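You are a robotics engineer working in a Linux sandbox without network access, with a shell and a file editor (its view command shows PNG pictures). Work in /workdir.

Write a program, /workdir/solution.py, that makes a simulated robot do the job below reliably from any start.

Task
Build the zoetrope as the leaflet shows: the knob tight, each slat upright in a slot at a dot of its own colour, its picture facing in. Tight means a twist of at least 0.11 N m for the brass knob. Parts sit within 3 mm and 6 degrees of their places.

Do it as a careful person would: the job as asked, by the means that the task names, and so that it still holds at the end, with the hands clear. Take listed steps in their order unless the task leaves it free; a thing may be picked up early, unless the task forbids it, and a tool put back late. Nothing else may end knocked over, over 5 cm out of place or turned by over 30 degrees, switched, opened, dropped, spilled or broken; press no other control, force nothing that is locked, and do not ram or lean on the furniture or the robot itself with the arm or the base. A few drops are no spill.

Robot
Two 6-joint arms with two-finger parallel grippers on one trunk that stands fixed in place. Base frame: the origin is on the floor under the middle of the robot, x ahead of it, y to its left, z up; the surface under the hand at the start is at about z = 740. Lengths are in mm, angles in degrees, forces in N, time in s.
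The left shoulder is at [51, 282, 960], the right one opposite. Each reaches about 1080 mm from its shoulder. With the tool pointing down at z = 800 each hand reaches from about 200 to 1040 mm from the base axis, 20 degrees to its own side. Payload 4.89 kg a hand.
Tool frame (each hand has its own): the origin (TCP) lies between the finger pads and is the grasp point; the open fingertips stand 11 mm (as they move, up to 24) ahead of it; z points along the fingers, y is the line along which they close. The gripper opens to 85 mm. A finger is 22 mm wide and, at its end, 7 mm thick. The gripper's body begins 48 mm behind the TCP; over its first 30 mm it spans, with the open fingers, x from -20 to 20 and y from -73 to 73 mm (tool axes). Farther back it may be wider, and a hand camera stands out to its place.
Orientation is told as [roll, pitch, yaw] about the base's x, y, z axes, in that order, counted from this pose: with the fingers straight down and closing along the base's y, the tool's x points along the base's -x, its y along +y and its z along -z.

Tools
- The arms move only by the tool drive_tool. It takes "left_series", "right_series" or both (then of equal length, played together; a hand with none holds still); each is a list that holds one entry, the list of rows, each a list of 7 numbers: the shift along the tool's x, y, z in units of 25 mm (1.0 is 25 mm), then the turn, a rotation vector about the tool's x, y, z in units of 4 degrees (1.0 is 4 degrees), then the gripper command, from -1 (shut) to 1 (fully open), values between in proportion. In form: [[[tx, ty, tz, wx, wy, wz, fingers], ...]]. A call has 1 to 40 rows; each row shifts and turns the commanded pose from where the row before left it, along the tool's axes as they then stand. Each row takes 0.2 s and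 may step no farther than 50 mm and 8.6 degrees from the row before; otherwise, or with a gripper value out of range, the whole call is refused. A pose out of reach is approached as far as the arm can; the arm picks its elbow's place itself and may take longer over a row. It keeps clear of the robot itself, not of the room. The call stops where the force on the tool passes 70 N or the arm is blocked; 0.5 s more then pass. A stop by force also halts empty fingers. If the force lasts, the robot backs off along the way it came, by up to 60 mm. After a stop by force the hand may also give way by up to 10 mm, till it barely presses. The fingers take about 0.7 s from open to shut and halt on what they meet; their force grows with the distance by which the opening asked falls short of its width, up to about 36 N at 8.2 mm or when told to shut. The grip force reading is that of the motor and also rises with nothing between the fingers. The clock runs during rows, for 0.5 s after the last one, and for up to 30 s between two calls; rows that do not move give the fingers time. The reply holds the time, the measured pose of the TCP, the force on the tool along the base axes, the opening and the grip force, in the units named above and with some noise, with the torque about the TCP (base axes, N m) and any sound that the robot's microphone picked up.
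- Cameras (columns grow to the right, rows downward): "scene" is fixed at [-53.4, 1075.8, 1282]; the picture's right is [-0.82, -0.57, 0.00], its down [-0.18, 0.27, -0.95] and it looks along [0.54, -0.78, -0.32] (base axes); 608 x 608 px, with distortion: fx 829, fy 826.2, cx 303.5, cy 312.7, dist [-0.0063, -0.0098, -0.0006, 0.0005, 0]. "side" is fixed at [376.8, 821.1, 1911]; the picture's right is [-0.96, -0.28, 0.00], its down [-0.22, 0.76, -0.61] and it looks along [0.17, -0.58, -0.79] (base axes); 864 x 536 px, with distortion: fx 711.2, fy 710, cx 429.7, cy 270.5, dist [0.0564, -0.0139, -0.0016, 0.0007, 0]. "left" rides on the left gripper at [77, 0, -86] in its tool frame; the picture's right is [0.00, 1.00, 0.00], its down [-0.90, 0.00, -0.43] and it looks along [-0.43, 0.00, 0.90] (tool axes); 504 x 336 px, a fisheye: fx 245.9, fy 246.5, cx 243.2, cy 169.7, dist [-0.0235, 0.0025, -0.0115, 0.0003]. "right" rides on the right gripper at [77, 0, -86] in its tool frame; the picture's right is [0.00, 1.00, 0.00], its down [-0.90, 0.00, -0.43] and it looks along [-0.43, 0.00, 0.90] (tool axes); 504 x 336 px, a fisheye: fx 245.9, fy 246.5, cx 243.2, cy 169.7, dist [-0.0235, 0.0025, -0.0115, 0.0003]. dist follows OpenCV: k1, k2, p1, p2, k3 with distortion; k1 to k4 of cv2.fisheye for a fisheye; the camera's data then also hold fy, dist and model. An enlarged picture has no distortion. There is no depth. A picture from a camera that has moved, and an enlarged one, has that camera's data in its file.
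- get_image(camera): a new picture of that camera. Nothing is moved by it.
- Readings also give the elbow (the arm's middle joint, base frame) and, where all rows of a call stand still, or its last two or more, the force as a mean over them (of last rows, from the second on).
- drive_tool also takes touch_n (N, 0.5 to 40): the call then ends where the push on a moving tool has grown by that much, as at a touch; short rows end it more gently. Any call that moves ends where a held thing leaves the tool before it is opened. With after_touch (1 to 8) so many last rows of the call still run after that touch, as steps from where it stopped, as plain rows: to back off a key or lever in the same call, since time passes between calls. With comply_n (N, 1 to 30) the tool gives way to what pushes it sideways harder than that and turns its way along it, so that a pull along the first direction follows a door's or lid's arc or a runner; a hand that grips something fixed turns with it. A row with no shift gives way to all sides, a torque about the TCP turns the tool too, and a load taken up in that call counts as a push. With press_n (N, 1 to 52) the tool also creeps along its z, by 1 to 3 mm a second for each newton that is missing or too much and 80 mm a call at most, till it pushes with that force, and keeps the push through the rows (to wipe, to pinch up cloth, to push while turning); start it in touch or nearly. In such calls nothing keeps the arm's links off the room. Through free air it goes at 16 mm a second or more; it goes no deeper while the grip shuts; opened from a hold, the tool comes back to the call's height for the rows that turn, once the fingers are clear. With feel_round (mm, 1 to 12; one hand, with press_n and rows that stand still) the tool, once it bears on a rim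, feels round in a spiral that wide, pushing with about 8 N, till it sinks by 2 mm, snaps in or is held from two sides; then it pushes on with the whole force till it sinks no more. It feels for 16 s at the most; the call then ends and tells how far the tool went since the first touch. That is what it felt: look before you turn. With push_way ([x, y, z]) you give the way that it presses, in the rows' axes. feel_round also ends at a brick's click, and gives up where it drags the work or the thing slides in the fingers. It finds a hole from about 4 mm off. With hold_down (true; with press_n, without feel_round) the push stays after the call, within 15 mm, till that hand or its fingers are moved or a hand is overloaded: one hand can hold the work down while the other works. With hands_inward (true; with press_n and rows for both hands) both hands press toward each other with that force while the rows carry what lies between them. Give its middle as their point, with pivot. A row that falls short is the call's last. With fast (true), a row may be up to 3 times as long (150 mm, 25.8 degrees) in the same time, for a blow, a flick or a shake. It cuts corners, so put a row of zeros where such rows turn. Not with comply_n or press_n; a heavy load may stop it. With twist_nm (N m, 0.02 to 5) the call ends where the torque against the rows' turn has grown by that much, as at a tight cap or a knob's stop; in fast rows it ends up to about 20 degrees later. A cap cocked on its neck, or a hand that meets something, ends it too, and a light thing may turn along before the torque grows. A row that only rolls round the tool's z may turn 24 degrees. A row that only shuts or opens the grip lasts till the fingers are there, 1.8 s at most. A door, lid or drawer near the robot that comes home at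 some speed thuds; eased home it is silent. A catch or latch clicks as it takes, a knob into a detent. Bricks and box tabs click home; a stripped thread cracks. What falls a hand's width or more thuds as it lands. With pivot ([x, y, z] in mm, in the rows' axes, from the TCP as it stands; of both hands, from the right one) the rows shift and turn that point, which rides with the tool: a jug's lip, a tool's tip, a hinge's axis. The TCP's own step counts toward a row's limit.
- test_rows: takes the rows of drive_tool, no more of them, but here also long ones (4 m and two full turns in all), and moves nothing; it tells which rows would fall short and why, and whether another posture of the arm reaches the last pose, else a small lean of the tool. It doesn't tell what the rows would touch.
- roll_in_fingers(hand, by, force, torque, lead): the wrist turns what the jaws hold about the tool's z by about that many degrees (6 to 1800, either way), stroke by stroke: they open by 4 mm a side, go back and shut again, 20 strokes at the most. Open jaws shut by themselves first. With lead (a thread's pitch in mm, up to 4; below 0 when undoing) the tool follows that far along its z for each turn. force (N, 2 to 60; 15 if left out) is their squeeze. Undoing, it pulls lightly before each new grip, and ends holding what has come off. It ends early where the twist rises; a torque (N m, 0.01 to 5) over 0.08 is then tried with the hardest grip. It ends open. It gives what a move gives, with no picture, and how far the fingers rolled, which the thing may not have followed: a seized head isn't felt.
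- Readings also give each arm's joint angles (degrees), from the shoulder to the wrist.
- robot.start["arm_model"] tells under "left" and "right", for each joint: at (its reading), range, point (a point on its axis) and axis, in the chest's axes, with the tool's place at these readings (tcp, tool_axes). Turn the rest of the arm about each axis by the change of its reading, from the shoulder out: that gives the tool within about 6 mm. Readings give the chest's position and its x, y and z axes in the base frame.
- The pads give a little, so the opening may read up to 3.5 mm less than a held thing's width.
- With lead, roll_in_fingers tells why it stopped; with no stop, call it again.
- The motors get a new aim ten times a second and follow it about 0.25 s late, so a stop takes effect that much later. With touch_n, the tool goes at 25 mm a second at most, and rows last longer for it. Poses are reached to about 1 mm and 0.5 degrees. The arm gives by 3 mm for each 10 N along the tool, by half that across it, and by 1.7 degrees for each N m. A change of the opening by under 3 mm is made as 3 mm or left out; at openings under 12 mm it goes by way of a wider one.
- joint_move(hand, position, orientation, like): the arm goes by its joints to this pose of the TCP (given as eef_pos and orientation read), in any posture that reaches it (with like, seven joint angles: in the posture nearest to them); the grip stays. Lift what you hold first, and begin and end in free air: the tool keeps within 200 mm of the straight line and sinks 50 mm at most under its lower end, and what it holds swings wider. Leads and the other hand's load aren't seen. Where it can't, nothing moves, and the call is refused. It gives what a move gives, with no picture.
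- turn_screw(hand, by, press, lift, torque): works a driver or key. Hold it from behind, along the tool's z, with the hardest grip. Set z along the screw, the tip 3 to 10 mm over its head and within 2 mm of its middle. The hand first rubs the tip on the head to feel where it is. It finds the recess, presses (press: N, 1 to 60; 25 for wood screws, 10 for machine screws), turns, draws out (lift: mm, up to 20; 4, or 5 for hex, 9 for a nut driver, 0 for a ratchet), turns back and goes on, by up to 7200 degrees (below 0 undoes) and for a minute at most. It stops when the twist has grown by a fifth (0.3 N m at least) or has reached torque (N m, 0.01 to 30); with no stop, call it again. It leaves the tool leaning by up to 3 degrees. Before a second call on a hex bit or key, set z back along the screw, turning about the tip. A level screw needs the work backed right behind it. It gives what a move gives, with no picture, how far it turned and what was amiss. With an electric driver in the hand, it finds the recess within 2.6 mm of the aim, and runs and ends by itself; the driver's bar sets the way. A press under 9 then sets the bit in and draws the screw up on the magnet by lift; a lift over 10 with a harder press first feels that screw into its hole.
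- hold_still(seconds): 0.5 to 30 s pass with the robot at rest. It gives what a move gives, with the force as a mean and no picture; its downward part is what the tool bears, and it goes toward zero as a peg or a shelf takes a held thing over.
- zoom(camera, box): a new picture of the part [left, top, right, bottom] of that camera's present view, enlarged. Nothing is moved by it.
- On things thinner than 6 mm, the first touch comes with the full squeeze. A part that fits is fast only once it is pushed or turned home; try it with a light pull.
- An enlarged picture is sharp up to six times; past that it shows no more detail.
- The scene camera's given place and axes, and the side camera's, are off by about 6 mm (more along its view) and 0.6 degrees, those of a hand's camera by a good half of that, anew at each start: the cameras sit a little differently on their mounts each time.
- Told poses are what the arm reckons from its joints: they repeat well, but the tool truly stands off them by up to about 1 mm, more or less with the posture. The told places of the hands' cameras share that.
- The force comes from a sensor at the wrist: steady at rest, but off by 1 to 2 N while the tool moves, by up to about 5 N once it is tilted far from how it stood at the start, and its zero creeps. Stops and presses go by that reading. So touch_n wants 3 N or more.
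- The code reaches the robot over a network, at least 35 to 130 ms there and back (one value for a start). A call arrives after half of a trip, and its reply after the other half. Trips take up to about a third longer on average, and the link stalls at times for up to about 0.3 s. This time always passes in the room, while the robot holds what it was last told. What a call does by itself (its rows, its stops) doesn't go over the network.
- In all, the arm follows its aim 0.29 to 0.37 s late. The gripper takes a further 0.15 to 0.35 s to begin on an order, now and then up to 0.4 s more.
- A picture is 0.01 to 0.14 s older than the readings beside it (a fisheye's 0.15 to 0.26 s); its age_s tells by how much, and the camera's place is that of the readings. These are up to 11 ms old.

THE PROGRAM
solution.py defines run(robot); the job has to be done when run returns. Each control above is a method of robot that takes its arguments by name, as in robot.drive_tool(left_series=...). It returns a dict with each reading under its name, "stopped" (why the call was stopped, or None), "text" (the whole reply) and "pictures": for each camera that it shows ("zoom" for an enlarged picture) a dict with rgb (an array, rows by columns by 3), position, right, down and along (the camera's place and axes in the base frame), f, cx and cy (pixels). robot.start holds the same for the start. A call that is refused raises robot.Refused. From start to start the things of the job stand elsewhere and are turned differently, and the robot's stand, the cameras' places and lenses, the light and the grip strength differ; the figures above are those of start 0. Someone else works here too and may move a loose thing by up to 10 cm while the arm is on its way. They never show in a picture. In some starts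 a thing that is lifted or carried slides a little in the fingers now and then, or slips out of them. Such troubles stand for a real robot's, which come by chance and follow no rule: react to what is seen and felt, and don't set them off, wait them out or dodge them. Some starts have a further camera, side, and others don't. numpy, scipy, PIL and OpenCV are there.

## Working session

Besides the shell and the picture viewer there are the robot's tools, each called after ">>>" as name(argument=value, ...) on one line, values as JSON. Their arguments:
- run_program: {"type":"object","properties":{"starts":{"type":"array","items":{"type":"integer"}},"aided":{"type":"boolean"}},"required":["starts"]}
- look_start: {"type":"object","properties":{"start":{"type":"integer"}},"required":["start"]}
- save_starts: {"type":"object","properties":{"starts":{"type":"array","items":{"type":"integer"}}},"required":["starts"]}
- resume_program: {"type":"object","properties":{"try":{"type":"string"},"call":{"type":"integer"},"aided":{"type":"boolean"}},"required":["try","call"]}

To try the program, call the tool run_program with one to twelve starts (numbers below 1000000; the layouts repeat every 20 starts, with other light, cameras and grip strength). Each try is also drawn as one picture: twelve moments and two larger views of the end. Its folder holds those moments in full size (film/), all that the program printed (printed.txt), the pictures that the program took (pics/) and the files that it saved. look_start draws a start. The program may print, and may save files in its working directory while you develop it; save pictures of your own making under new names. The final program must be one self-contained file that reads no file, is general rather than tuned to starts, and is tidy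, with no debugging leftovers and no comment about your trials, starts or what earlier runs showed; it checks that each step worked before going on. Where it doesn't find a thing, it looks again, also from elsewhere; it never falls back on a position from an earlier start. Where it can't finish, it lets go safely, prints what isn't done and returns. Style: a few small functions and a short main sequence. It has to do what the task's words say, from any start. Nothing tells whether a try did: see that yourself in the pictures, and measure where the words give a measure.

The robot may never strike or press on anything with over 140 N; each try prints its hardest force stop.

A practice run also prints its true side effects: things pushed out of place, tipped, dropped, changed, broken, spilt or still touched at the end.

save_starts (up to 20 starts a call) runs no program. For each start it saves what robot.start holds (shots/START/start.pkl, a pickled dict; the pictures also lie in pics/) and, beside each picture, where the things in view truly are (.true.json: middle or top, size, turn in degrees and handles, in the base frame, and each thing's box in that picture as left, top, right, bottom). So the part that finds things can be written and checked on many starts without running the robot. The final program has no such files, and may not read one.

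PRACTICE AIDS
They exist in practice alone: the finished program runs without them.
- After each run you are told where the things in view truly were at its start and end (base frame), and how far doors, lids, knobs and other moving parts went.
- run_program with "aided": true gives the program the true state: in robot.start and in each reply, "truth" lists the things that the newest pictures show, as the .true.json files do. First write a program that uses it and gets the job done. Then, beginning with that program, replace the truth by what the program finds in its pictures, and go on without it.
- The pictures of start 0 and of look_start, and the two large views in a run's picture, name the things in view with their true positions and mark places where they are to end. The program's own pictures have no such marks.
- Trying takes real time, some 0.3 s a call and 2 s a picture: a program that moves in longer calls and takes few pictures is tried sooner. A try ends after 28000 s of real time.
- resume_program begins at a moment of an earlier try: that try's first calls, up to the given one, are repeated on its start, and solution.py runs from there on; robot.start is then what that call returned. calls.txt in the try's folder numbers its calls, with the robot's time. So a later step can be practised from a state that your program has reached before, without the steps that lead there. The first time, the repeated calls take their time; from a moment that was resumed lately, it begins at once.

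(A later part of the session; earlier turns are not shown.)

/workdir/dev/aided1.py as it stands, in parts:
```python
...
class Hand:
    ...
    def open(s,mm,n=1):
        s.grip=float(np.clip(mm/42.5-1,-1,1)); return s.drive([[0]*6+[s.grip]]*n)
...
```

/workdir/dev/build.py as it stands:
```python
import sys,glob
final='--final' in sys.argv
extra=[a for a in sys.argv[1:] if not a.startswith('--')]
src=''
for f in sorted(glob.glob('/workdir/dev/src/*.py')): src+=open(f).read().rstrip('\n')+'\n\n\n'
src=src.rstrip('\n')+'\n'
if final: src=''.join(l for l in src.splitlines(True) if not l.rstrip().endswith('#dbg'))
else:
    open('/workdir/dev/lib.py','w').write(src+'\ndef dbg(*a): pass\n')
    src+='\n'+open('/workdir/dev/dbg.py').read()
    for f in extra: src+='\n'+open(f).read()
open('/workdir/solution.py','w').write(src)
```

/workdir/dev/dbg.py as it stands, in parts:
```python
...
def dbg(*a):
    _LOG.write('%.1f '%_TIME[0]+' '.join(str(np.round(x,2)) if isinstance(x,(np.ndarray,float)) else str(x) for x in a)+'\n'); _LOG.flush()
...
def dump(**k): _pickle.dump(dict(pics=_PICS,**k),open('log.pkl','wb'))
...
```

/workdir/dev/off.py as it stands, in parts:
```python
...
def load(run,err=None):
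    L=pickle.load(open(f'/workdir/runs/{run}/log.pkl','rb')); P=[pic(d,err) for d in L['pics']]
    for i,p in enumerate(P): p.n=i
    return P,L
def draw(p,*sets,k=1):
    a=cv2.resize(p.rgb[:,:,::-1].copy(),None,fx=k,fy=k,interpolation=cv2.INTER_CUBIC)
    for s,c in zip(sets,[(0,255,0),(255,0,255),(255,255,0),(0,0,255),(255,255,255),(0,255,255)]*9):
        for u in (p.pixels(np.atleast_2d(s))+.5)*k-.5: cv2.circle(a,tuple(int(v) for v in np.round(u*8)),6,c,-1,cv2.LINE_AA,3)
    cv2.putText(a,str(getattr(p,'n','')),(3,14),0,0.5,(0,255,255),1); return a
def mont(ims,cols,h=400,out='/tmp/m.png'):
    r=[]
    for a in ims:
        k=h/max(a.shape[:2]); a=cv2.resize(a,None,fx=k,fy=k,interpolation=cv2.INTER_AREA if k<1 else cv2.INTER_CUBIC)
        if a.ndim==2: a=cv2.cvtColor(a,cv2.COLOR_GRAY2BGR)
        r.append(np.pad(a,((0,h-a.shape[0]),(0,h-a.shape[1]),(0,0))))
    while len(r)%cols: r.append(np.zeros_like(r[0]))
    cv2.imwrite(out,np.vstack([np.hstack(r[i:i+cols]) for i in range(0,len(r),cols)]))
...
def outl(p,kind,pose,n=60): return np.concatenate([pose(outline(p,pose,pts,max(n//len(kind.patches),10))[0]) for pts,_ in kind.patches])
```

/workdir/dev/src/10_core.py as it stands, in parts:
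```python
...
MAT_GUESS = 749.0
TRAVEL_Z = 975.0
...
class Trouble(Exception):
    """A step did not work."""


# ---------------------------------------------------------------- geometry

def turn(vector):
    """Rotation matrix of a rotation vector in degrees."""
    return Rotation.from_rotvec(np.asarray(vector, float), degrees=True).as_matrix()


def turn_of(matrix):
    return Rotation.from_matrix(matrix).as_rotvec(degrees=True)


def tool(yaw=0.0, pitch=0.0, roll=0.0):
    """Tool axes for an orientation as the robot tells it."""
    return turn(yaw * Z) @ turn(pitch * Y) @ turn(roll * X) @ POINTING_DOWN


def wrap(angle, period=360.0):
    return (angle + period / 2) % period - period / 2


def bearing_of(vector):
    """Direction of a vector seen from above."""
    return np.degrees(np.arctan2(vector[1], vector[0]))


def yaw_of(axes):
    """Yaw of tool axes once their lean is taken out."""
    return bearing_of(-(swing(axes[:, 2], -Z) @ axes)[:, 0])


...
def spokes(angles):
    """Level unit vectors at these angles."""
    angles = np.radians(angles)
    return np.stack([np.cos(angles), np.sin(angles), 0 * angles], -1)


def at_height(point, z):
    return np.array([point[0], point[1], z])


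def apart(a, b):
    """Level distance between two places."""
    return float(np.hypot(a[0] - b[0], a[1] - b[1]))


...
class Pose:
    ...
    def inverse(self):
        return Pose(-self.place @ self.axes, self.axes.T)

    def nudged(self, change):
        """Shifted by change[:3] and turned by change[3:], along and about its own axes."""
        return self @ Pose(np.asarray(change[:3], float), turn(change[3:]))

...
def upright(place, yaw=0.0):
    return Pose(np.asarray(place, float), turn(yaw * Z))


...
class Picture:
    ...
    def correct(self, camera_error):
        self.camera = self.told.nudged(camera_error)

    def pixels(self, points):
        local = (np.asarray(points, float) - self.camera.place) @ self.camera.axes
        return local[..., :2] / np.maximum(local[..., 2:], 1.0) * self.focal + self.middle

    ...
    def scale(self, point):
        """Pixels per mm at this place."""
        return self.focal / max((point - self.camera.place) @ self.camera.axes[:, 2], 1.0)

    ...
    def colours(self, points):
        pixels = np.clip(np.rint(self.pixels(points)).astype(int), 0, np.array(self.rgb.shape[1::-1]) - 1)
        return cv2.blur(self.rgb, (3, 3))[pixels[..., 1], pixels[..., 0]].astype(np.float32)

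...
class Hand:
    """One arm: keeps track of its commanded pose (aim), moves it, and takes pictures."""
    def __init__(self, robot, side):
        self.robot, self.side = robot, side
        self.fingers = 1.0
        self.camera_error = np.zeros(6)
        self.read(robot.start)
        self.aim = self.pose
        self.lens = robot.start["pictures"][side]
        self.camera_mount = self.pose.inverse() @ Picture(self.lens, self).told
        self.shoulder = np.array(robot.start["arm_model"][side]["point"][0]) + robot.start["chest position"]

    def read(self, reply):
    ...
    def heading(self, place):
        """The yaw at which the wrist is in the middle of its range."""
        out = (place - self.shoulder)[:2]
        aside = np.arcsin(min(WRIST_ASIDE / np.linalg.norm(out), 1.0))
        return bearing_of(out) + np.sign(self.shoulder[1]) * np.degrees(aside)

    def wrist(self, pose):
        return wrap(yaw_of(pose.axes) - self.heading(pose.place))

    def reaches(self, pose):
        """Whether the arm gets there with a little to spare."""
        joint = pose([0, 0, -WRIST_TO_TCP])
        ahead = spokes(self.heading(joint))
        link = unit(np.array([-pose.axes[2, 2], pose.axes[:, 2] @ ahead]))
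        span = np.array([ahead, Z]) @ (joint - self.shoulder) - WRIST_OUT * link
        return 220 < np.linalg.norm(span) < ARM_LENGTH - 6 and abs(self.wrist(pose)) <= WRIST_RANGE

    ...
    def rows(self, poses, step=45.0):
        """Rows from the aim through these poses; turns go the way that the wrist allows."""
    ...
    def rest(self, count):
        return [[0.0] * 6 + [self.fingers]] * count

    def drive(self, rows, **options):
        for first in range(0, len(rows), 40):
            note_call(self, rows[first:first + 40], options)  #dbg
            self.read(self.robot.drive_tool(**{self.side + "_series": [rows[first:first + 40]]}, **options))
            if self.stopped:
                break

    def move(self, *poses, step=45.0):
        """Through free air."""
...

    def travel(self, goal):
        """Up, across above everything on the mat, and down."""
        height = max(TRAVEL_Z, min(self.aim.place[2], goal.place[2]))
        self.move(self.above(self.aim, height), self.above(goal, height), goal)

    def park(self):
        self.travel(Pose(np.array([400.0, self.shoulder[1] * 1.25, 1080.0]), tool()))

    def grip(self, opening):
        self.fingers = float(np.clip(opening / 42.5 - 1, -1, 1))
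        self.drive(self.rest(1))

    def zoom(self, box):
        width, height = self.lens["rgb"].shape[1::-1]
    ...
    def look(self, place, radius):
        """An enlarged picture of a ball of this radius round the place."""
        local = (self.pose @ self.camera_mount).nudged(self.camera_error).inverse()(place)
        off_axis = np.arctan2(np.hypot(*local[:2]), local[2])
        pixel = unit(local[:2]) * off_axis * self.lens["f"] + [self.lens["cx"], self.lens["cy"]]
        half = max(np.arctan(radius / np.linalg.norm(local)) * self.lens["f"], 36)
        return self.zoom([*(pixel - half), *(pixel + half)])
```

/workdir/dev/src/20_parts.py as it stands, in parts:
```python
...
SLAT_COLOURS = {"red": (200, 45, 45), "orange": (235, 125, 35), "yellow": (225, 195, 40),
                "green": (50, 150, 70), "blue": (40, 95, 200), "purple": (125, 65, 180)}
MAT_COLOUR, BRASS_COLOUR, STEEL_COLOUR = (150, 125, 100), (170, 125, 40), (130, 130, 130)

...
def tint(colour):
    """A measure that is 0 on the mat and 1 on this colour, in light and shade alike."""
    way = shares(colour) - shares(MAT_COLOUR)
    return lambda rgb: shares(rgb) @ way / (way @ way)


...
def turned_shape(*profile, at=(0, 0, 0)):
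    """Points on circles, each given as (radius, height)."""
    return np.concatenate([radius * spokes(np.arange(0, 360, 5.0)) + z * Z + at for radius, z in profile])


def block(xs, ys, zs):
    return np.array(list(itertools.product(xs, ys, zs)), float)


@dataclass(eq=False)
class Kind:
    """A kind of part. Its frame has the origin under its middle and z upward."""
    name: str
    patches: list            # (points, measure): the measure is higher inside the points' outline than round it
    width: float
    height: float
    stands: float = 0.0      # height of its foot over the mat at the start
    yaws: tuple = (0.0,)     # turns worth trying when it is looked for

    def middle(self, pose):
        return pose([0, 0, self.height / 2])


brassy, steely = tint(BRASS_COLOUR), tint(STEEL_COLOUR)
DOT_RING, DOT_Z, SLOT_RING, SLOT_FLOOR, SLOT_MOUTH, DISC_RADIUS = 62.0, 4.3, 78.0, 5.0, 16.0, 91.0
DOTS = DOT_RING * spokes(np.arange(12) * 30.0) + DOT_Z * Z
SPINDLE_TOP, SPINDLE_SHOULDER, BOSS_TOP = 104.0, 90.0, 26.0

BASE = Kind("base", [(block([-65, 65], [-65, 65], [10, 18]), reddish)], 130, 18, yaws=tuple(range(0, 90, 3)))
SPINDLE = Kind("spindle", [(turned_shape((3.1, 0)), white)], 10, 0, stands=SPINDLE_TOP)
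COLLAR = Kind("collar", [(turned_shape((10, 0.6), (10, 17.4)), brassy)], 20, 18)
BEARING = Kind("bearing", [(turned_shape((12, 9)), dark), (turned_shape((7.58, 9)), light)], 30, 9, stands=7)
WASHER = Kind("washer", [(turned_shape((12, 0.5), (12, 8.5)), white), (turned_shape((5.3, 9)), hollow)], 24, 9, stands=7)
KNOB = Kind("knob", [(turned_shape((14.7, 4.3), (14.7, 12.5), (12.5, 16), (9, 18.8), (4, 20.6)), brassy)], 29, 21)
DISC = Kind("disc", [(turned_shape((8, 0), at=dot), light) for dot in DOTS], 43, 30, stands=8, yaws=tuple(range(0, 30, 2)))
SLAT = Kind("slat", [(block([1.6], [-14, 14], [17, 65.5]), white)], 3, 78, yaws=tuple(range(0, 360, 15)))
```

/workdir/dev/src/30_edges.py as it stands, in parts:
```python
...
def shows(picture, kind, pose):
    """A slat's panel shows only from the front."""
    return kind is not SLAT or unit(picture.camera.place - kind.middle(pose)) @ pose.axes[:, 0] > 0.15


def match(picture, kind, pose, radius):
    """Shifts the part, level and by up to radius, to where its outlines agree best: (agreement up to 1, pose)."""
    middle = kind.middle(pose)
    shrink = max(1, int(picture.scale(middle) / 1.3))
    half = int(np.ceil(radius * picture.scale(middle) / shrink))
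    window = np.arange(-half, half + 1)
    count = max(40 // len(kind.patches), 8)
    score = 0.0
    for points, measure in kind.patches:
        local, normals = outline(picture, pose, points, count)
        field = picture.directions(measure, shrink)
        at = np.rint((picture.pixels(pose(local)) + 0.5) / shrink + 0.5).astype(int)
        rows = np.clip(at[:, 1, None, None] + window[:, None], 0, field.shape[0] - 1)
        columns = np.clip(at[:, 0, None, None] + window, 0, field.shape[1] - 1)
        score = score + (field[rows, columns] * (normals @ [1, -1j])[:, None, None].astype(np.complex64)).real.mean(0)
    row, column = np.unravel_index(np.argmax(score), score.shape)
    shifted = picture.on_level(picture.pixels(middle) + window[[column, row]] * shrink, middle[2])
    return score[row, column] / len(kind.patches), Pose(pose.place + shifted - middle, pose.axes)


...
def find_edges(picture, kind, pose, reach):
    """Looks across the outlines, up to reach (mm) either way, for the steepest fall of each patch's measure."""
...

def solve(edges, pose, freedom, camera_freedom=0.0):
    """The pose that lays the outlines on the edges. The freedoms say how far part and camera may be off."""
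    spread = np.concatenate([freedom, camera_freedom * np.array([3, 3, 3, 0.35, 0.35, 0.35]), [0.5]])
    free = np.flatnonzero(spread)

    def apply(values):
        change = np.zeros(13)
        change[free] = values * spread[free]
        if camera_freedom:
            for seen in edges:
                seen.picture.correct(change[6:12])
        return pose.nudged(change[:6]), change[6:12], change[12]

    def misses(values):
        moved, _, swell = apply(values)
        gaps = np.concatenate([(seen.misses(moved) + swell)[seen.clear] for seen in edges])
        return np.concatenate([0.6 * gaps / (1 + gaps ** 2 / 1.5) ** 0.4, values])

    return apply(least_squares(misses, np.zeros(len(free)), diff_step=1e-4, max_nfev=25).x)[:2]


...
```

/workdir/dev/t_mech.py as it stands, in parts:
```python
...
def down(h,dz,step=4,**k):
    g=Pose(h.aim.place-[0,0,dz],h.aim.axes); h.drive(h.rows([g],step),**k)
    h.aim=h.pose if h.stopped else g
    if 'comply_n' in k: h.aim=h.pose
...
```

```bash
cd /workdir && python - <<'E'
p='dev/src/20_parts.py'; s=open(p).read()
a=s.index('@dataclass(eq=False)')
s=s[:a]+'''@dataclass(eq=False)
class Kind:
    """A kind of part. Its frame has the origin under its middle and z upward; a slat's picture faces its x."""
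    name: str
    patches: list            # (points, measure): the measure is higher inside the points' outline than round it
    body: np.ndarray         # points that the gripper has to keep clear of
    width: float             # between the fingers
    height: float
    tips: float = 0.0        # height of the fingertips over its foot when it is held
    stands: float = 0.0      # height of its foot over the mat
    yaws: tuple = (0.0,)     # turns worth trying when it is looked for
    leans: float = 0.0       # how far it may lean where it stands
    grain: float = 0.75      # size of the details by which it is looked for

    def middle(self, pose):
        return pose([0, 0, self.height / 2])

    @property
    def radius(self):
        return max(np.linalg.norm(points - self.height / 2 * Z, axis=1).max() for points, _ in self.patches)


brassy = tint(BRASS_COLOUR)
DOT_RING, DOT_Z, SLOT_RING, SLOT_FLOOR, SLOT_MOUTH, DISC_RADIUS = 62.0, 4.3, 78.0, 5.0, 16.0, 91.0
DOTS = DOT_RING * spokes(np.arange(12) * 30.0) + DOT_Z * Z
SPINDLE_TOP, BOSS_TOP, THREAD_PITCH = 104.0, 26.0, 1.25
KNOB_SHAPE = turned_shape((14.7, 4.3), (14.7, 12.5), (12.5, 15.8), (9, 18.3), (4, 20))

BASE = Kind("base", [(block([-64, 64], [-64, 64], [10, 18]), reddish)],
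            np.concatenate([block(np.arange(-64, 65, 8), np.arange(-64, 65, 8), [18]),
                            turned_shape((76, 10), (40, BOSS_TOP), (5, SPINDLE_TOP))]),
            128, 18, yaws=tuple(range(0, 90, 5)), grain=2.0)
SPINDLE = Kind("spindle", [(turned_shape((3.1, 0)), white)], turned_shape((5, 0)), 10, 0, stands=SPINDLE_TOP, grain=0.4)
COLLAR = Kind("collar", [(turned_shape((10, 0.6), (10, 17.4)), brassy)], turned_shape((10, 0), (10, 18)), 20, 18, tips=6)
BEARING = Kind("bearing", [(turned_shape((12, 9)), dark), (turned_shape((7.58, 9)), light)], turned_shape((15, 9)),
               30, 9, tips=-1.5, stands=7)
WASHER = Kind("washer", [(turned_shape((12, 0.5), (12, 8.5)), white), (turned_shape((5.3, 8.4)), hollow)],
              turned_shape((12, 9)), 24, 9, tips=-1, stands=7)
KNOB = Kind("knob", [(KNOB_SHAPE, brassy)], KNOB_SHAPE, 29, 20.5, tips=2)
DISC = Kind("disc", [(turned_shape((8, 0), at=dot), light) for dot in DOTS],
            turned_shape((DISC_RADIUS, 5), (83, SLOT_MOUTH), (22, 30)),
            43.5, 30, tips=11, stands=7, yaws=tuple(np.arange(0, 30, 3.75)), leans=5, grain=2.0)
SLAT = Kind("slat", [(block([1.6], [-14, 14], [17, 65.5]), white)],
            np.concatenate([block([-1.5, 1.5], np.arange(-17, 18, 4.25), [40, 78]), block([-5, 5], np.arange(-22, 23, 4), [10])]),
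            3, 78, tips=54, yaws=tuple(range(0, 360, 15)), leans=1.5)

# What goes on the spindle, in order, each with the height of its top over the mat once it is seated.
STACK = [(COLLAR, 44.0), (BEARING, 53.0), (DISC, 78.0), (BEARING, 83.0), (WASHER, 92.0)]


def postures(kind, middle):
    """The ways in which a part may rest with its middle at this place; the collar may lie on its side."""
    turns = [turn(yaw * Z) for yaw in kind.yaws]
    if kind is COLLAR:
        turns += [turn(yaw * Z) @ turn(90 * Y) for yaw in range(0, 180, 20)]
    return [Pose(middle - axes[:, 2] * kind.height / 2, axes) for axes in turns]


def colour_names(colours):
    """How far each of these colours is in hue from each slat colour."""
    hues = [np.angle(np.asarray(rgb, float) @ np.exp(2j * np.pi * np.arange(3) / 3), deg=True)
            for rgb in (colours, list(SLAT_COLOURS.values()))]
    return np.abs(wrap(hues[0][..., None] - hues[1]))


def slat_colour(picture, pose):
    frame = picture.colours(pose(block([1.5], [-10, -5, 0, 5, 10], [70, 73])))
    return list(SLAT_COLOURS)[np.argmin(colour_names(np.median(frame, axis=0)))]


def slots_of(picture, disc):
    """A slat's pose in each slot: red, orange, yellow, green, blue, purple and so on round the disc."""
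    misfit = colour_names(picture.colours(disc(DOTS)))
    rounds = [(first + way * np.arange(12)) % 12 for first in range(6) for way in (1, -1)]
    order = min(rounds, key=lambda dots: misfit[dots, np.arange(12) % 6].sum())
    if np.median(misfit[order, np.arange(12) % 6]) > 20:
        raise Trouble("the colours of the disc's dots are unclear")
    return [disc @ upright(SLOT_RING * spokes(30.0 * dot) + SLOT_FLOOR * Z, 30.0 * dot + 180) for dot in order]
'''
s=s.replace(', STEEL_COLOUR = (150, 125, 100), (170, 125, 40), (130, 130, 130)',' = (150, 125, 100), (170, 125, 40)').replace('colour_names','hue_misfit')
open(p,'w').write(s)

p='dev/src/30_edges.py'; s=open(p).read()
s=s.replace("shrink = max(1, int(picture.scale(middle) / 1.3))","shrink = max(1, int(picture.scale(middle) * kind.grain + 0.3))")
a=s.index('def solve(')
s=s[:a]+'''def solve(edges, pose, frame, freedom, camera_freedom=0.0):
    """The pose that lays the outlines on the edges, and the camera's error if that is left free.

    freedom tells how far the pose may be off: along and about the axes of frame.
    """
    spread = np.concatenate([freedom, camera_freedom * np.array([3, 3, 3, 0.35, 0.35, 0.35]), [0.5]])
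    free = np.flatnonzero(spread)
    in_frame = frame.inverse() @ pose

    def apply(values):
        change = np.zeros(13)
        change[free] = values * spread[free]
        if camera_freedom:
            for seen in edges:
                seen.picture.correct(change[6:12])
        return frame.nudged(change[:6]) @ in_frame, change[6:12], change[12]

    def misses(values):
        moved, _, swell = apply(values)
        gaps = np.concatenate([(seen.misses(moved) + swell)[seen.clear] for seen in edges])
        return np.concatenate([0.6 * gaps / (1 + gaps ** 2 / 1.5) ** (0.2 if camera_freedom else 0.4), values])

    return apply(least_squares(misses, np.zeros(len(free)), max_nfev=40).x)[:2]


def fit(pictures, kind, guess, freedom, frame=None):
    """Refines a pose that is within about 2 mm: (pose, its quality in the worst picture, edges)."""
    pose = guess
    for reach in (2.5 * kind.grain + 0.3, 1.3 * kind.grain + 0.2, 0.8):
        edges = [find_edges(picture, kind, pose, reach) for picture in pictures]
        pose = solve(edges, guess, frame or upright(kind.middle(guess)), freedom)[0]
    note_fit(pictures, kind, pose, edges)  #dbg
    return pose, min(seen.quality(pose) for seen in edges), edges


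def spot(picture, kind, guesses, radius, height_freedom=0.0):
    """Finds a part in one picture, near the best of these guesses: (pose, quality, edges)."""
    matches = sorted((match(picture, kind, guess, radius) for guess in guesses if shows(picture, kind, guess)),
                     key=lambda found: -found[0])
    if not matches:
        raise Trouble(f"the {kind.name} does not face the camera")
    fits = [fit([picture], kind, pose, [3, 3, height_freedom, kind.leans, kind.leans, 8]) for _, pose in matches[:3]]
    return max(fits, key=lambda found: found[1])


def search(pictures, kind, mat):
    """Likely places of such parts, the best first: (agreement, pose, picture)."""
    found = []
    grid = block(np.arange(280, 1050, 56), np.arange(-720, 620, 56), [mat + kind.stands + kind.height / 2])
    for picture in pictures:
        for middle in grid[picture.holds(grid)]:
            tries = [match(picture, kind, pose, 29) for pose in postures(kind, middle) if shows(picture, kind, pose)]
            if tries:
                found.append((*max(tries, key=lambda one: one[0]), picture))
    distinct = []
    for one in sorted(found, key=lambda one: -one[0]):
        if one[0] > 0.5 and all(apart(one[1].place, other[1].place) > max(kind.radius, 22) for other in distinct):
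            distinct.append(one)
    return distinct
'''
open(p,'w').write(s)

p='dev/src/10_core.py'; s=open(p).read()
s=s.replace('''    def travel(self, goal):
        """Up, across above everything on the mat, and down."""
        height = max(TRAVEL_Z, min(self.aim.place[2], goal.place[2]))
        self.move(self.above(self.aim, height), self.above(goal, height), goal)
''','''    def feel(self, goal, step, touch=5.0, **options):
        """Slowly toward the goal; tells whether it touched something on the way."""
        self.drive(self.rows([goal], step), touch_n=touch, **options)
        touched = bool(self.stopped)
        self.aim = self.pose if touched or options else goal
        return touched

    def rise(self, by, step=45.0):
        self.move(Pose(self.aim.place + by * Z, self.aim.axes), step=step)

    def travel(self, goal):
        """Up, across above everything on the mat, and down to a pose in free air."""
        height = max(TRAVEL_Z, min(self.aim.place[2], goal.place[2]))
        if min(self.aim.place[2], goal.place[2]) > CLEAR_Z and abs(self.gap) > 10:
            self.move(goal)
        else:
            self.move(self.above(self.aim, height), self.above(goal, height), goal)
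''').replace("        if min(self.aim.place[2], goal.place[2]) > CLEAR_Z and abs(self.gap) > 10:\n            self.move(goal)\n        else:\n            self.move(self.above","        self.move(self.above")
s=s.replace("        self.drive(self.rest(1))\n","        self.drive(self.rest(1))\n        self.drive(self.rest(1))\n")
s+='''
    def view(self, place, radius, offset, yaw=0.0, pitch=0.0):
        """Looks at a place from where it lies at this offset from the tool, at the nearest yaw within reach."""
        turns = (tool(yaw + change, pitch) for change in sorted(range(-180, 180, 15), key=abs))
        pose = next(filter(self.reaches, (Pose(place - axes @ offset, axes) for axes in turns)), None)
        if pose is None:
            raise Trouble(f"the {self.side} hand cannot look at {np.round(place)}")
        self.travel(pose)
        return self.look(place, radius)


def fingertips(gap):
    """How far the fingertips stand ahead of the TCP."""
    return np.interp(gap, [20, 30, 42, 55, 85], [24, 23.4, 22, 20, 11])


def gripper_clearance(pose, gap, points):
    """The least distance of these points from the gripper, which is taken as a few boxes."""
    half = gap / 2
    boxes = np.array([[-11, half, 0, 11, half + 7, 6], [-11, half, 6, 11, half + 14, 42],
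                      [-16, 0, 42, 16, half + 37, 56], [-20, 0, 56, 20, half + 44, 72],
                      [-20, 0, 72, 20, 72, 104], [-56, 0, 104, 102, 46, 300]])
    local = pose.inverse()(points)
    local = np.stack([local[:, 0], np.abs(local[:, 1]), fingertips(gap) - local[:, 2]], -1)[:, None]
    outside = np.maximum(boxes[:, :3] - local, local - boxes[:, 3:])
    return float(np.min(np.linalg.norm(np.maximum(outside, 0), axis=-1) + np.minimum(outside.max(-1), 0)))
'''
open(p,'w').write(s)
E
cat > dev/src/40_bench.py <<'E'
# ---------------------------------------------------------------- finding things

OVERHEAD, ASLANT = np.array([77.0, 0, 160]), np.array([-45.0, 0, 160])
FROM_HIGH_UP = np.array([-70.0, 0, 270])
CALIBRATION_VIEWS = [((77, 0, 160), 0, 0), ((77, 0, 160), 80, 0), ((77, 0, 160), 160, 0), ((77, 0, 160), -80, 0),
                     ((77, 0, 290), -40, 0), ((77, 0, 160), 0, -30), ((0, 0, 190), 120, 25), ((30, 70, 160), 0, 0),
                     ((0, 0, 170), -70, -25)]
KIT = {BASE: 1, DISC: 1, SLAT: 12, BEARING: 2, WASHER: 1, KNOB: 1, COLLAR: 1}


@dataclass(eq=False)
class Part:
    kind: Kind
    pose: Pose
    colour: str = ""


class Bench:
    """The two hands and what they have seen of the loose parts."""

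    def __init__(self, robot):
        self.left, self.right = Hand(robot, "left"), Hand(robot, "right")
        self.mat = MAT_GUESS
        self.loose = dict(KIT)
        self.parts = []
        self.spindle = None
        self.surveys = 0

    def other(self, hand):
        return self.right if hand is self.left else self.left

    def use(self, hand):
        """Gives this hand the room."""
        self.other(hand).park()
        return hand

    def hand_for(self, place):
        return self.use(self.left if place[1] > self.spindle[1] else self.right)

    def survey(self):
        """Pictures of the whole table, each time from other places, and the loose parts in them."""
        shift, pictures = [(0, 0), (-45, 55), (25, -60)][self.surveys % 3], []
        self.surveys += 1
        for hand, columns in ((self.left, (330, 80)), (self.right, (-420, -170))):
            self.use(hand).grip(85)
            for y, xs in zip(columns, ((450, 620, 790), (790, 620, 450))):
                for x in xs:
                    pose = Pose(np.array([x + shift[0], y + shift[1], 1080.0]), tool())
                    while not hand.reaches(pose):
                        pose = Pose(pose.place - 10 * X, pose.axes)
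                    hand.travel(pose)
                    pictures.append(hand.zoom([125, 25, 361, 215]))
        self.parts = []
        for kind, count in self.loose.items():
            found = [Part(kind, pose, slat_colour(picture, pose) if kind is SLAT else "")
                     for _, pose, picture in (search(pictures, kind, self.mat) if count else [])
                     if not self.covered(picture, kind.middle(pose))]
            self.parts += found[:count]
        dbg("survey", *[f"\n     {p.colour} {p.kind.name} {np.round(p.pose.place)} {p.pose.tilt:.0f}" for p in self.parts])  #dbg

    def covered(self, picture, place):
        """Whether the picture shows another part, or the zoetrope itself, at this place."""
        solids = [part.pose(part.kind.body) for part in self.parts if part.kind is not SLAT]
        if self.spindle is not None and not self.loose[DISC]:
            solids.append(turned_shape((DISC_RADIUS, -55), (SLOT_RING + 3, 28), at=self.spindle))
        pixel = tuple(picture.pixels(place))
        return any(cv2.pointPolygonTest(cv2.convexHull(picture.pixels(points).astype(np.float32)), pixel, False) > 0
                   for points in solids)

    def known(self, kind, colour=""):
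        parts = [part for part in self.parts if part.kind is kind and part.colour == colour]
        if not parts:
            raise Lost(f"no {colour} {kind.name} is in sight")
        return parts[0]

    def obstacles(self, part):
        return np.concatenate([other.pose(other.kind.body) for other in self.parts if other is not part])


def confirm(hand, part):
    """Checks from a safe height that the part is what and where it was thought to be."""
    kind, middle = part.kind, part.kind.middle(part.pose)
    picture = hand.view(middle, kind.radius + 25, FROM_HIGH_UP, viewing_yaw(part))
    part.pose, quality, _ = spot(picture, kind, postures(kind, middle), 14, height_freedom=3)
    if quality < 0.6 or (kind is SLAT and slat_colour(picture, part.pose) != part.colour):
        raise Lost(f"the {part.colour} {kind.name} is not where it was seen")


def viewing_yaw(part):
    return bearing_of(-part.pose.axes[:, 0]) if part.kind is SLAT else 0.0


def measure(hand, part, views, calibrate=False):
    """Makes the part's pose exact from several views; can work out how the camera sits on the hand as well."""
    kind, pictures, edges = part.kind, [], []
    for offset, yaw, pitch in views:
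        picture = hand.view(kind.middle(part.pose), kind.radius + 14, offset, viewing_yaw(part) + yaw, pitch)
        _, quality, seen = spot(picture, kind, [part.pose], 12, height_freedom=2)
        if quality > 0.6:
            pictures.append(picture)
            edges += seen
    if len(pictures) < max(len(views) - 2, 2):
        raise Lost(f"the {part.colour} {kind.name} is not where it was seen")
    frame, freedom = upright(kind.middle(part.pose)), [6, 6, 6, kind.leans, kind.leans, 5]
    for _ in range(2):
        pose, camera_error = solve(edges, part.pose, frame, freedom, float(calibrate))
        edges = [find_edges(picture, kind, pose, 0.8) for picture in pictures]
    qualities = [seen.quality(pose) for seen in edges]
    dbg("measure", part.colour, kind.name, pose.place, "tilt", pose.tilt, "yaw", bearing_of(pose.axes[:, 0]), np.array(qualities), camera_error)  #dbg
    if min(qualities) < 0.55:
        raise Lost(f"the views of the {part.colour} {kind.name} do not agree")
    part.pose = pose
    if calibrate:
        hand.camera_error = camera_error


def close_views(part):
    if part.kind is SLAT:
        return [(ASLANT, 25, 0), (ASLANT, -25, 0)]
    return [(ASLANT, 0, 0), (OVERHEAD, 0, 0)]


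def get_bearings(bench):
    """Finds the kit, calibrates each hand's camera on a part near it, and so finds the height of the mat."""
    bench.survey()
    bench.spindle = bench.known(BASE).pose([0, 0, SPINDLE_TOP])
    for kind, hand in ((BEARING, bench.left), (DISC, bench.right)):
        part = bench.known(kind)
        confirm(bench.use(hand), part)
        measure(hand, part, CALIBRATION_VIEWS, calibrate=True)
    bench.mat = bench.known(BEARING).pose.place[2] - BEARING.stands
    bench.spindle[2] = bench.mat + SPINDLE_TOP


def find_spindle(bench, hand):
    """The tip of the spindle as this hand's camera sees it from straight above."""
    for yaw in (0, 60, -60):
        picture = hand.view(bench.spindle, 18, OVERHEAD - 50 * Z, yaw)
        pose, quality, _ = spot(picture, SPINDLE, [upright(bench.spindle)], 9)
        dbg("spindle", hand.side, pose.place, quality)  #dbg
        if quality > 0.7:
            bench.spindle = pose.place
            return
    raise Trouble("the tip of the spindle is not in sight")
E
cat > dev/src/50_handle.py <<'E'
# ---------------------------------------------------------------- taking and carrying

def opening_for(kind):
    return kind.width + 13


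def grasps(part):
    """Ways to take a part: (tool pose, the part's pose in the tool). One that lies on its side is taken aslant."""
    kind, pose = part.kind, part.pose
    if pose.tilt < 45:
        yaws = (90, -90) if kind is SLAT else np.arange(0, 360, 15) - bearing_of(pose.axes[:, 0])
        holds = [Pose((kind.tips + fingertips(kind.width)) * Z, tool(yaw)) for yaw in yaws]
        return [(pose @ hold, hold.inverse()) for hold in holds]
    found, middle = [], kind.middle(pose)
    for end, pitch in itertools.product((0, 180), (45, -45)):
        axes = tool(bearing_of(pose.axes[:, 2]) + end, pitch)
        grasp = Pose(middle - axes[:, 2] * (fingertips(kind.width) - 1.5), axes)
        part_axes = turn(yaw_of(axes) * Z) @ turn(np.sign(pitch) * 90 * Y)
        found.append((grasp, grasp.inverse() @ Pose(middle - part_axes[:, 2] * kind.height / 2, part_axes)))
    return found


def take(bench, hand, part, suits):
    """Grips the part in the roomiest way that suits what follows, and lifts it."""
    kind, points, opening = part.kind, bench.obstacles(part), opening_for(part.kind)
    options = [(min(gripper_clearance(grasp, opening, points), 12) - abs(hand.wrist(grasp)) / 60, grasp, held)
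               for grasp, held in grasps(part) if hand.reaches(hand_over(grasp)) and suits(held)]
    if not options:
        raise Trouble(f"the {hand.side} hand cannot take the {kind.name}")
    room, grasp, held = max(options, key=lambda option: option[0])
    dbg("take", part.colour, kind.name, "room", room, "yaw", yaw_of(grasp.axes))  #dbg
    hand.grip(opening)
    hand.travel(hand_over(grasp))
    if hand.feel(Pose(grasp.place + 25 * Z, grasp.axes), 5) or hand.feel(grasp, 3):
        hand.rise(30, step=8)
        raise Lost(f"something is in the way to the {kind.name}")
    if kind is not SLAT:
        pose, quality, _ = spot(hand.look(kind.middle(part.pose), kind.radius + 12), kind, [part.pose], 4)
        dbg("before closing", pose.place - part.pose.place, quality)  #dbg
        if quality < 0.35 or apart(pose.place, part.pose.place) > 2.5:
            hand.rise(30, step=8)
            raise Lost(f"the {kind.name} is no longer between the fingers")
    hand.grip(0)
    if abs(hand.gap - kind.width) > 2.0:
        hand.grip(opening)
        hand.rise(30, step=8)
        raise Lost(f"the fingers missed the {kind.name}")
    held = hand.pose.inverse() @ part.pose if part.pose.tilt < 45 else held
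    hand.held = Part(kind, Pose(held.place * [1, 0, 1], held.axes), part.colour)
    note_held(hand, "gripped")  #dbg
    bench.parts.remove(part)
    hand.rise(18, step=5)
    hand.move(hand.above(hand.aim, TRAVEL_Z))
    note_held(hand, "lifted")  #dbg


def hand_over(pose):
    """The pose from which the hand goes down slowly: its fingertips are still above the slats."""
    return Pose(at_height(pose.place, max(pose.place[2] + 25, MAT_GUESS + 135)), pose.axes)


def check_hold(hand):
    """Makes sure that the part is still in the hand, and finds how it sits there now."""
    part, kind = hand.held, hand.held.kind
    note_held(hand, "check")  #dbg
    if hand.gap < kind.width - 2.0:
        hand.held = None
        raise Lost(f"the {kind.name} slipped out of the fingers")
    if kind is not SLAT:  #dbg
        expected = hand.pose @ part.pose  #dbg
        picture = hand.look(kind.middle(expected), kind.radius + 12)  #dbg
        pose, quality, _ = fit([picture], kind, match(picture, kind, expected, 6)[1], [3, 0.5, 3, 0.5, 5, 0], hand.pose)  #dbg
        change = hand.pose.inverse() @ pose  #dbg
        dbg("in hand", kind.name, kind.middle(change) - kind.middle(part.pose), turn_of(change.axes @ part.pose.axes.T), quality)  #dbg


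def let_go(hand):
    hand.grip(opening_for(hand.held.kind))
    hand.held, hand.aim = None, hand.pose
E
cat > dev/src/60_build.py <<'E'
# ---------------------------------------------------------------- the steps

def over_spindle(bench, hand, held):
    """A tool pose within reach that has the held part upright just above the spindle, or None."""
    poses = [upright(bench.spindle + 6 * Z, yaw) @ held.inverse() for yaw in range(0, 360, 15)]
    return min(filter(hand.reaches, poses), key=lambda pose: abs(hand.wrist(pose)), default=None)


def bring_to_spindle(bench, kind, depth):
    """Fetches a part and lowers it on to the spindle, by depth at most; the hand still holds it."""
    part = bench.known(kind)
    hand = bench.hand_for(part.pose.place)
    find_spindle(bench, hand)
    confirm(hand, part)
    measure(hand, part, close_views(part))
    take(bench, hand, part, lambda held: over_spindle(bench, hand, held))
    hand.travel(over_spindle(bench, hand, hand.held.pose))
    check_hold(hand)
    start = hand.aim
    if not hand.feel(Pose(start.place - min(depth + 6, 24) * Z, start.axes), 2, 4, comply_n=2) and depth > 18:
        hand.feel(Pose(at_height(hand.aim.place, start.place[2] - depth - 6), start.axes), 3, 5, comply_n=2)
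    sunk = bench.spindle[2] - (hand.pose @ hand.held.pose).place[2]
    dbg("sunk", kind.name, sunk, "of", depth)  #dbg
    if sunk < min(depth, 10) - 8:
        raise Trouble(f"the {kind.name} did not go on to the spindle")
    bench.loose[kind] -= 1
    return hand


def thread(bench, kind, top):
    """Puts a ring on the spindle."""
    depth = min(SPINDLE_TOP - (top - kind.height) + 1, 44 + fingertips(kind.width) + kind.tips)
    hand = bring_to_spindle(bench, kind, depth)
    let_go(hand)
    hand.move(hand.above(hand.aim, bench.spindle[2] + 45), step=10)
    return hand


def seat(bench, hand, kind, top):
    """Pushes a ring home with the fingertips and feels that its top is at the right height."""
    gap = 34 if kind is DISC else 13
    wanted = bench.mat + top + fingertips(gap)
    axes = tool(hand.heading(bench.spindle))
    hand.travel(Pose(bench.spindle + (fingertips(gap) + (22 if kind is DISC else 8)) * Z, axes))
    hand.grip(gap)
    hand.feel(Pose(at_height(bench.spindle, wanted - 4), axes), 3)
    dbg("touched", kind.name, hand.pose.place[2] - wanted)  #dbg
    for _ in range(3):
        if kind is BEARING or hand.pose.place[2] > wanted + 1.5:
            hand.drive(hand.rest(12), press_n=50 if kind is BEARING else 30)
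            dbg("pressed", kind.name, hand.pose.place[2] - wanted, hand.force)  #dbg
        if hand.pose.place[2] < wanted + 1.5:
            break
    off = hand.pose.place[2] - wanted
    hand.back_off(18)
    if abs(off) > 2.0:
        raise Trouble(f"the {kind.name} is not seated: its top is {off:.0f} mm off")


def screw_on_knob(bench):
    hand = bring_to_spindle(bench, KNOB, 8)
    hand.held = None
    return hand


def tighten(bench, hand):
    """Turns the knob down its thread until the twist rises."""
    start, rolled = hand.pose.place, 0.0
    lowest = bench.mat + STACK[-1][1] + KNOB.tips + fingertips(KNOB.width)
    for _ in range(8):
        reply = hand.robot.roll_in_fingers(hand=hand.side, by=600, force=25, torque=0.17, lead=THREAD_PITCH)
        hand.read(reply)
        rolled += reply["fingers rolled"]
        dbg("rolled", rolled, hand.pose.place[2] - lowest, hand.stopped)  #dbg
        tight = hand.stopped and "twist" in hand.stopped
        hand.aim, hand.fingers = hand.pose, opening_for(KNOB) / 42.5 - 1
        height = max(start[2] - rolled / 360 * THREAD_PITCH, lowest)
        hand.move(Pose(at_height(start, height), tool(hand.heading(start))))
        if tight:
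            break
    else:
        raise Trouble("the knob does not get tight")
    hand.grip(0)  #dbg
    for _ in range(8):  #dbg
        hand.move(Pose(hand.aim.place, turn(-2 * Z) @ hand.aim.axes))  #dbg
        dbg("twist", yaw_of(hand.pose.axes), hand.torque)  #dbg
        if abs(hand.torque[2]) > 0.22: break  #dbg
    hand.grip(opening_for(KNOB))  #dbg
    hand.back_off(40)


def look_at_disc(bench, hand, last_slots=None):
    """The disc on the spindle: (picture, slots). The slots keep their order from one look to the next."""
    middle = at_height(bench.spindle, bench.mat + STACK[2][1] - DISC.height / 2)
    picture = hand.view(middle + 25 * Z, 108, OVERHEAD)
    _, guess = max((match(picture, DISC, pose, 6) for pose in postures(DISC, middle)), key=lambda one: one[0])
    disc, quality, _ = fit([picture], DISC, guess, [3, 3, 0.3, 0, 0, 3])
    dbg("disc", hand.side, disc.place, bearing_of(disc.axes[:, 0]), quality)  #dbg
    if quality < 0.6:
        raise Trouble("the disc's dots are not in sight")
    slots = slots_of(picture, disc)
    if last_slots and apart(slots[0].place, last_slots[0].place) > apart(slots[6].place, last_slots[0].place):
        slots = slots[6:] + slots[:6]
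    return picture, slots


def over_slot(slot, held):
    return upright((SLOT_MOUTH - SLOT_FLOOR + 4) * Z) @ slot @ held.inverse()


def turn_disc(bench, hand, by):
    """Takes the disc by its hub and turns it on its bearings."""
    height = bench.mat + STACK[2][1] - 13 + fingertips(DISC.width)
    grasp = Pose(at_height(bench.spindle, height), tool(hand.heading(bench.spindle) - by / 2))
    hand.grip(opening_for(DISC))
    hand.travel(Pose(grasp.place + 70 * Z, grasp.axes))
    if not hand.feel(grasp, 4):
        hand.grip(DISC.width - 3)
        hand.move(Pose(grasp.place, turn(by * Z) @ grasp.axes))
        hand.grip(opening_for(DISC))
    hand.back_off(70)


def insert_slat(bench, index):
    part = bench.known(SLAT, list(SLAT_COLOURS)[index % 6])
    hand = bench.hand_for(part.pose.place)

    def suits(slot, held):
        pose = over_slot(slot, held)
        return hand.reaches(Pose(pose.place + 70 * Z, pose.axes))

    holds = [held for grasp, held in grasps(part) if hand.reaches(hand_over(grasp))]
    _, bench.slots = look_at_disc(bench, hand, bench.slots)
    if not any(suits(bench.slots[index], held) for held in holds):
        hub = upright(bench.spindle)
        spun = {by: [upright(bench.spindle, by) @ hub.inverse() @ slot for slot in bench.slots] for by in range(-165, 181, 15)}
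        by = min((by for by in spun if any(suits(spun[by][index], held) for held in holds)), key=abs)
        by = by + 15 * np.sign(by)
        turn_disc(bench, hand, by)
        _, bench.slots = look_at_disc(bench, hand, spun[int(wrap(by - 1) + 1)])
    slot = bench.slots[index]
    confirm(hand, part)
    measure(hand, part, close_views(part))
    take(bench, hand, part, lambda held: suits(slot, held))
    above = over_slot(slot, hand.held.pose)
    hand.travel(Pose(above.place + 66 * Z, above.axes))
    hand.feel(above, 5)
    check_hold(hand)
    hand.feel(Pose(above.place - 18 * Z, above.axes), 1.5, 4)
    off = (hand.pose @ hand.held.pose).place[2] - slot.place[2]
    dbg("slat", index, "foot off", off, hand.force)  #dbg
    if abs(off) > 2.5:
        raise Trouble(f"the {part.colour} slat did not go into its slot")
    let_go(hand)
    bench.loose[SLAT] -= 1
    hand.rise(40, step=8)
    note_placed(hand, part, slot)  #dbg


def insist(bench, step, *arguments):
    """Tries a step several times, looking the table over again whenever a part was not where it should be."""
    for tries_left in (3, 2, 1, 0):
        try:
            return step(bench, *arguments)
        except Trouble as trouble:
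            dbg("TROUBLE", step.__name__, trouble)  #dbg
            if not tries_left or bench.left.held or bench.right.held:
                raise
            if isinstance(trouble, Lost) and step is not get_bearings:
                bench.survey()


def build(bench):
    insist(bench, get_bearings)
    for kind, top in STACK:
        insist(bench, seat, insist(bench, thread, kind, top), kind, top)
    insist(bench, tighten, insist(bench, screw_on_knob))
    for index in range(12):
        insist(bench, insert_slat, index)


def run(robot):
    bench = Bench(robot)
    try:
        build(bench)
    except Trouble as trouble:
        print("Not done:", trouble)
    finally:  #dbg
        dump(truth=robot.start.get("truth"))  #dbg
    bench.left.park()
    bench.right.park()
E
python - <<'E'
p='/workdir/dev/src/10_core.py'; s=open(p).read()
s=s.replace('''    """A step did not work."""
''','''    """A step did not work."""


class Lost(Trouble):
    """A part is not where it was thought to be."""
''')
s=s.replace("        self.fingers = 1.0\n","        self.fingers = 1.0\n        self.held = None\n")
s=s.replace('''    def travel(self''','''    def back_off(self, by):
        """Straight up from a contact, which may have left the aim off the true pose."""
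        self.aim = self.pose
        self.drive(self.rows([Pose(self.pose.place + by * Z, self.pose.axes)], 8) + self.rest(2))
        self.aim = self.pose

    def travel(self''')
s=s.replace('''        self.travel(Pose(np.array([400.0, self.shoulder[1] * 1.25, 1080.0]), tool()))
''','''        pose = Pose(np.array([400.0, self.shoulder[1] * 1.25, 1080.0]), tool())
        if np.linalg.norm(self.pose.place - pose.place) > 10:
            self.travel(pose)
''')
open(p,'w').write(s)
p='/workdir/dev/src/40_bench.py'; s=open(p).read()
s=s.replace("        self.spindle = None\n","        self.spindle = None\n        self.slots = None\n")
open(p,'w').write(s)
p='/workdir/dev/dbg.py'; s=open(p).read()
s+='''def note_fit(pictures,kind,pose,edges):
    for p,e in zip(pictures,edges): _PICS[p.n].setdefault('fits',[]).append((kind.name,pose.place,pose.axes,e.quality(pose)))
_AIDED=[None]
def _truth(hand,name,near):
    if not hand.robot.start.get('truth'): return None
    T=[t for t in hand.robot.get_image(camera=hand.side)['truth'] if name in t['name']]
    t=min(T,key=lambda t:np.linalg.norm(np.array(t['centre'])-near),default=None)
    return t
def note_held(hand,tag):
    p=hand.held; m=p.kind.middle(hand.pose@p.pose); t=_truth(hand,(p.colour+' '+p.kind.name).strip(),m)
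    if t: dbg('HELD',tag,t['name'],'off',hand.pose.inverse()(t['centre'])-p.kind.middle(p.pose),'tilt',t['tilt'],'gap',hand.gap)
def note_placed(hand,part,slot):
    t=_truth(hand,part.colour+' slat',SLAT.middle(slot))
    if t: dbg('PLACED',t['name'],'off',slot.inverse()(t['centre'])-[0,0,39],'tilt',t['tilt'])
'''
open(p,'w').write(s)
p='/workdir/dev/build.py'; s=open(p).read()
s=s.replace("def dbg(*a): pass\\n","def dbg(*a): pass\\ndef note_fit(*a): pass\\n")
open(p,'w').write(s)
E
python dev/build.py && python -m pyflakes solution.py 2>&1 | head; python -c "import sys; sys.path.insert(0,'dev'); import lib"
```

```text
python3.13: No module named pyflakes
```

>>> run_program(starts=[23], aided=true)

```text
start 23: the program ran to its end; ended at 431 s after 195 calls; force stops 0; side effects: none; picture: runs/015_start23/film.png
truly, at the start (base frame, mm): brass collar middle [524.0, -208.0, 758.0], turned 11.0 degrees; ball bearing middle [525.0, 100.0, 760.0], turned -90.0 degrees; ball bearing middle [525.0, 162.0, 760.0], turned -90.0 degrees; thick nylon washer middle [525.0, 222.0, 760.0], turned -90.0 degrees; black drum disc middle [688.0, -448.0, 770.0], turned -54.0 degrees; red slat middle [755.0, 111.0, 788.0], turned -90.0 degrees; orange slat middle [525.0, -262.0, 788.0], turned -90.0 degrees; yellow slat middle [665.0, 177.0, 788.0], turned -90.0 degrees; green slat middle [525.0, -460.0, 788.0], turned -90.0 degrees; blue slat middle [755.0, 243.0, 788.0], turned -90.0 degrees; purple slat middle [665.0, 45.0, 788.0], turned -90.0 degrees; red slat middle [525.0, -328.0, 788.0], turned -90.0 degrees; orange slat middle [665.0, 243.0, 788.0], turned -90.0 degrees; yellow slat middle [755.0, 177.0, 788.0], turned -90.0 degrees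; green slat middle [665.0, 111.0, 788.0], turned -90.0 degrees; blue slat middle [755.0, 45.0, 788.0], turned -90.0 degrees
truly, at the end (base frame, mm): brass collar middle [524.0, -208.0, 758.0], turned 11.0 degrees; ball bearing middle [525.0, 100.0, 760.0], turned -90.0 degrees; ball bearing middle [525.0, 162.0, 760.0], turned -90.0 degrees; thick nylon washer middle [525.0, 222.0, 760.0], turned -90.0 degrees; black drum disc middle [688.0, -448.0, 770.0], turned -54.0 degrees; red slat middle [755.0, 111.0, 788.0], turned -90.0 degrees; orange slat middle [525.0, -262.0, 788.0], turned -90.0 degrees; yellow slat middle [665.0, 177.0, 788.0], turned -90.0 degrees; green slat middle [525.0, -460.0, 788.0], turned -90.0 degrees; blue slat middle [755.0, 243.0, 788.0], turned -90.0 degrees; purple slat middle [665.0, 45.0, 788.0], turned -90.0 degrees; red slat middle [525.0, -328.0, 788.0], turned -90.0 degrees; orange slat middle [665.0, 243.0, 788.0], turned -90.0 degrees; yellow slat middle [755.0, 177.0, 788.0], turned -90.0 degrees; green slat middle [665.0, 111.0, 788.0], turned -90.0 degrees; blue slat middle [755.0, 45.0, 788.0], turned -90.0 degrees
Not done: the  collar is not where it was seen
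```

```bash
cd /workdir && grep -v '   \. \|   pic' runs/015_start23/debug.txt | cut -c1-200 | grep -v 'slat \[' | head -40
```

```text
40.6 survey 
      base [ 635. -110.  749.] 0 
      disc [ 687. -448.  756.] 0 
      bearing [529. 158. 756.] 0 
      bearing [529.  97. 756.] 0 
      washer [530. 222. 756.] 0 
      knob [603. 106. 749.] 0 
      collar [ 522. -210.  749.] 0
117.8 measure  bearing [524.86 162.43 755.85] tilt 0.0 yaw -0.67 [1.   1.   1.   1.   1.   1.   1.   1.   0.96] [ 1.78 -4.33  1.63  0.05  0.01  0.02]
165.7 measure  disc [ 688.24 -447.26  756.05] tilt 3.55 yaw 5.7 [0.7  0.78 0.69 0.76 0.98 0.75 0.81 0.8  0.72] [ 0.27 -0.13 -2.26 -0.17 -0.03  0.34]
170.1 spindle right [ 640.21 -110.13  852.85] 1.0
178.4 TROUBLE thread the  collar is not where it was seen
219.6 survey 
      base [ 638. -110.  749.] 0 
      disc [ 688. -446.  756.] 0 
      bearing [524. 163. 756.] 0 
      bearing [524. 100. 756.] 0 
      washer [525. 222. 756.] 0 
      knob [598. 107. 749.] 0 
      collar [ 525. -209.  749.] 0
252.8 spindle right [ 640.21 -110.11  852.85] 1.0
261.1 TROUBLE thread the  collar is not where it was seen
302.9 survey 
      base [ 639. -109.  749.] 0 
      disc [ 688. -447.  756.] 0 
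      bearing [524. 162. 756.] 0 
      bearing [525. 100. 756.] 0 
      washer [524. 222. 756.] 0 
      knob [597. 107. 749.] 0 
      collar [ 524. -208.  749.] 0
335.9 spindle right [ 640.19 -110.37  852.85] 1.0
344.2 TROUBLE thread the  collar is not where it was seen
385.6 survey 
      base [ 641. -112.  749.] 0 
      disc [ 687. -447.  756.] 0 
      bearing [525. 162. 756.] 0 
      bearing [525. 100. 756.] 0 
      washer [525. 223. 756.] 0 
      knob [598. 107. 749.] 0 
      collar [ 525. -209.  749.] 0
```

```bash
cd /workdir && cat > dev/fits.py <<'E'
import sys; sys.path.insert(0,'/workdir/dev'); from off import *
# usage: fits.py run cols size idx...   draws the best logged fit on each picture
P,L=load(sys.argv[1]); K={k.name:k for k in vars(lib).values() if isinstance(k,Kind)}; ims=[]; idx=[]
for a in sys.argv[4:]: idx+=list(range(int(a.split('-')[0]),int(a.split('-')[-1])+1))
for i in idx:
    F=L['pics'][i].get('fits',[]); p=P[i]
    if F:
        f=max(F,key=lambda f:f[3]); a=draw(p,outl(p,K[f[0]],Pose(f[1],f[2]))); cv2.putText(a,'%s %.2f'%(f[0],f[3]),(60,20),0,.7,(0,255,255),2)
    else: a=draw(p)
    ims.append(a)
mont(ims,int(sys.argv[2]),int(sys.argv[3]))
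E
python dev/fits.py 015_start23 5 300 22-35 49-51
```

```text
(no output)
```

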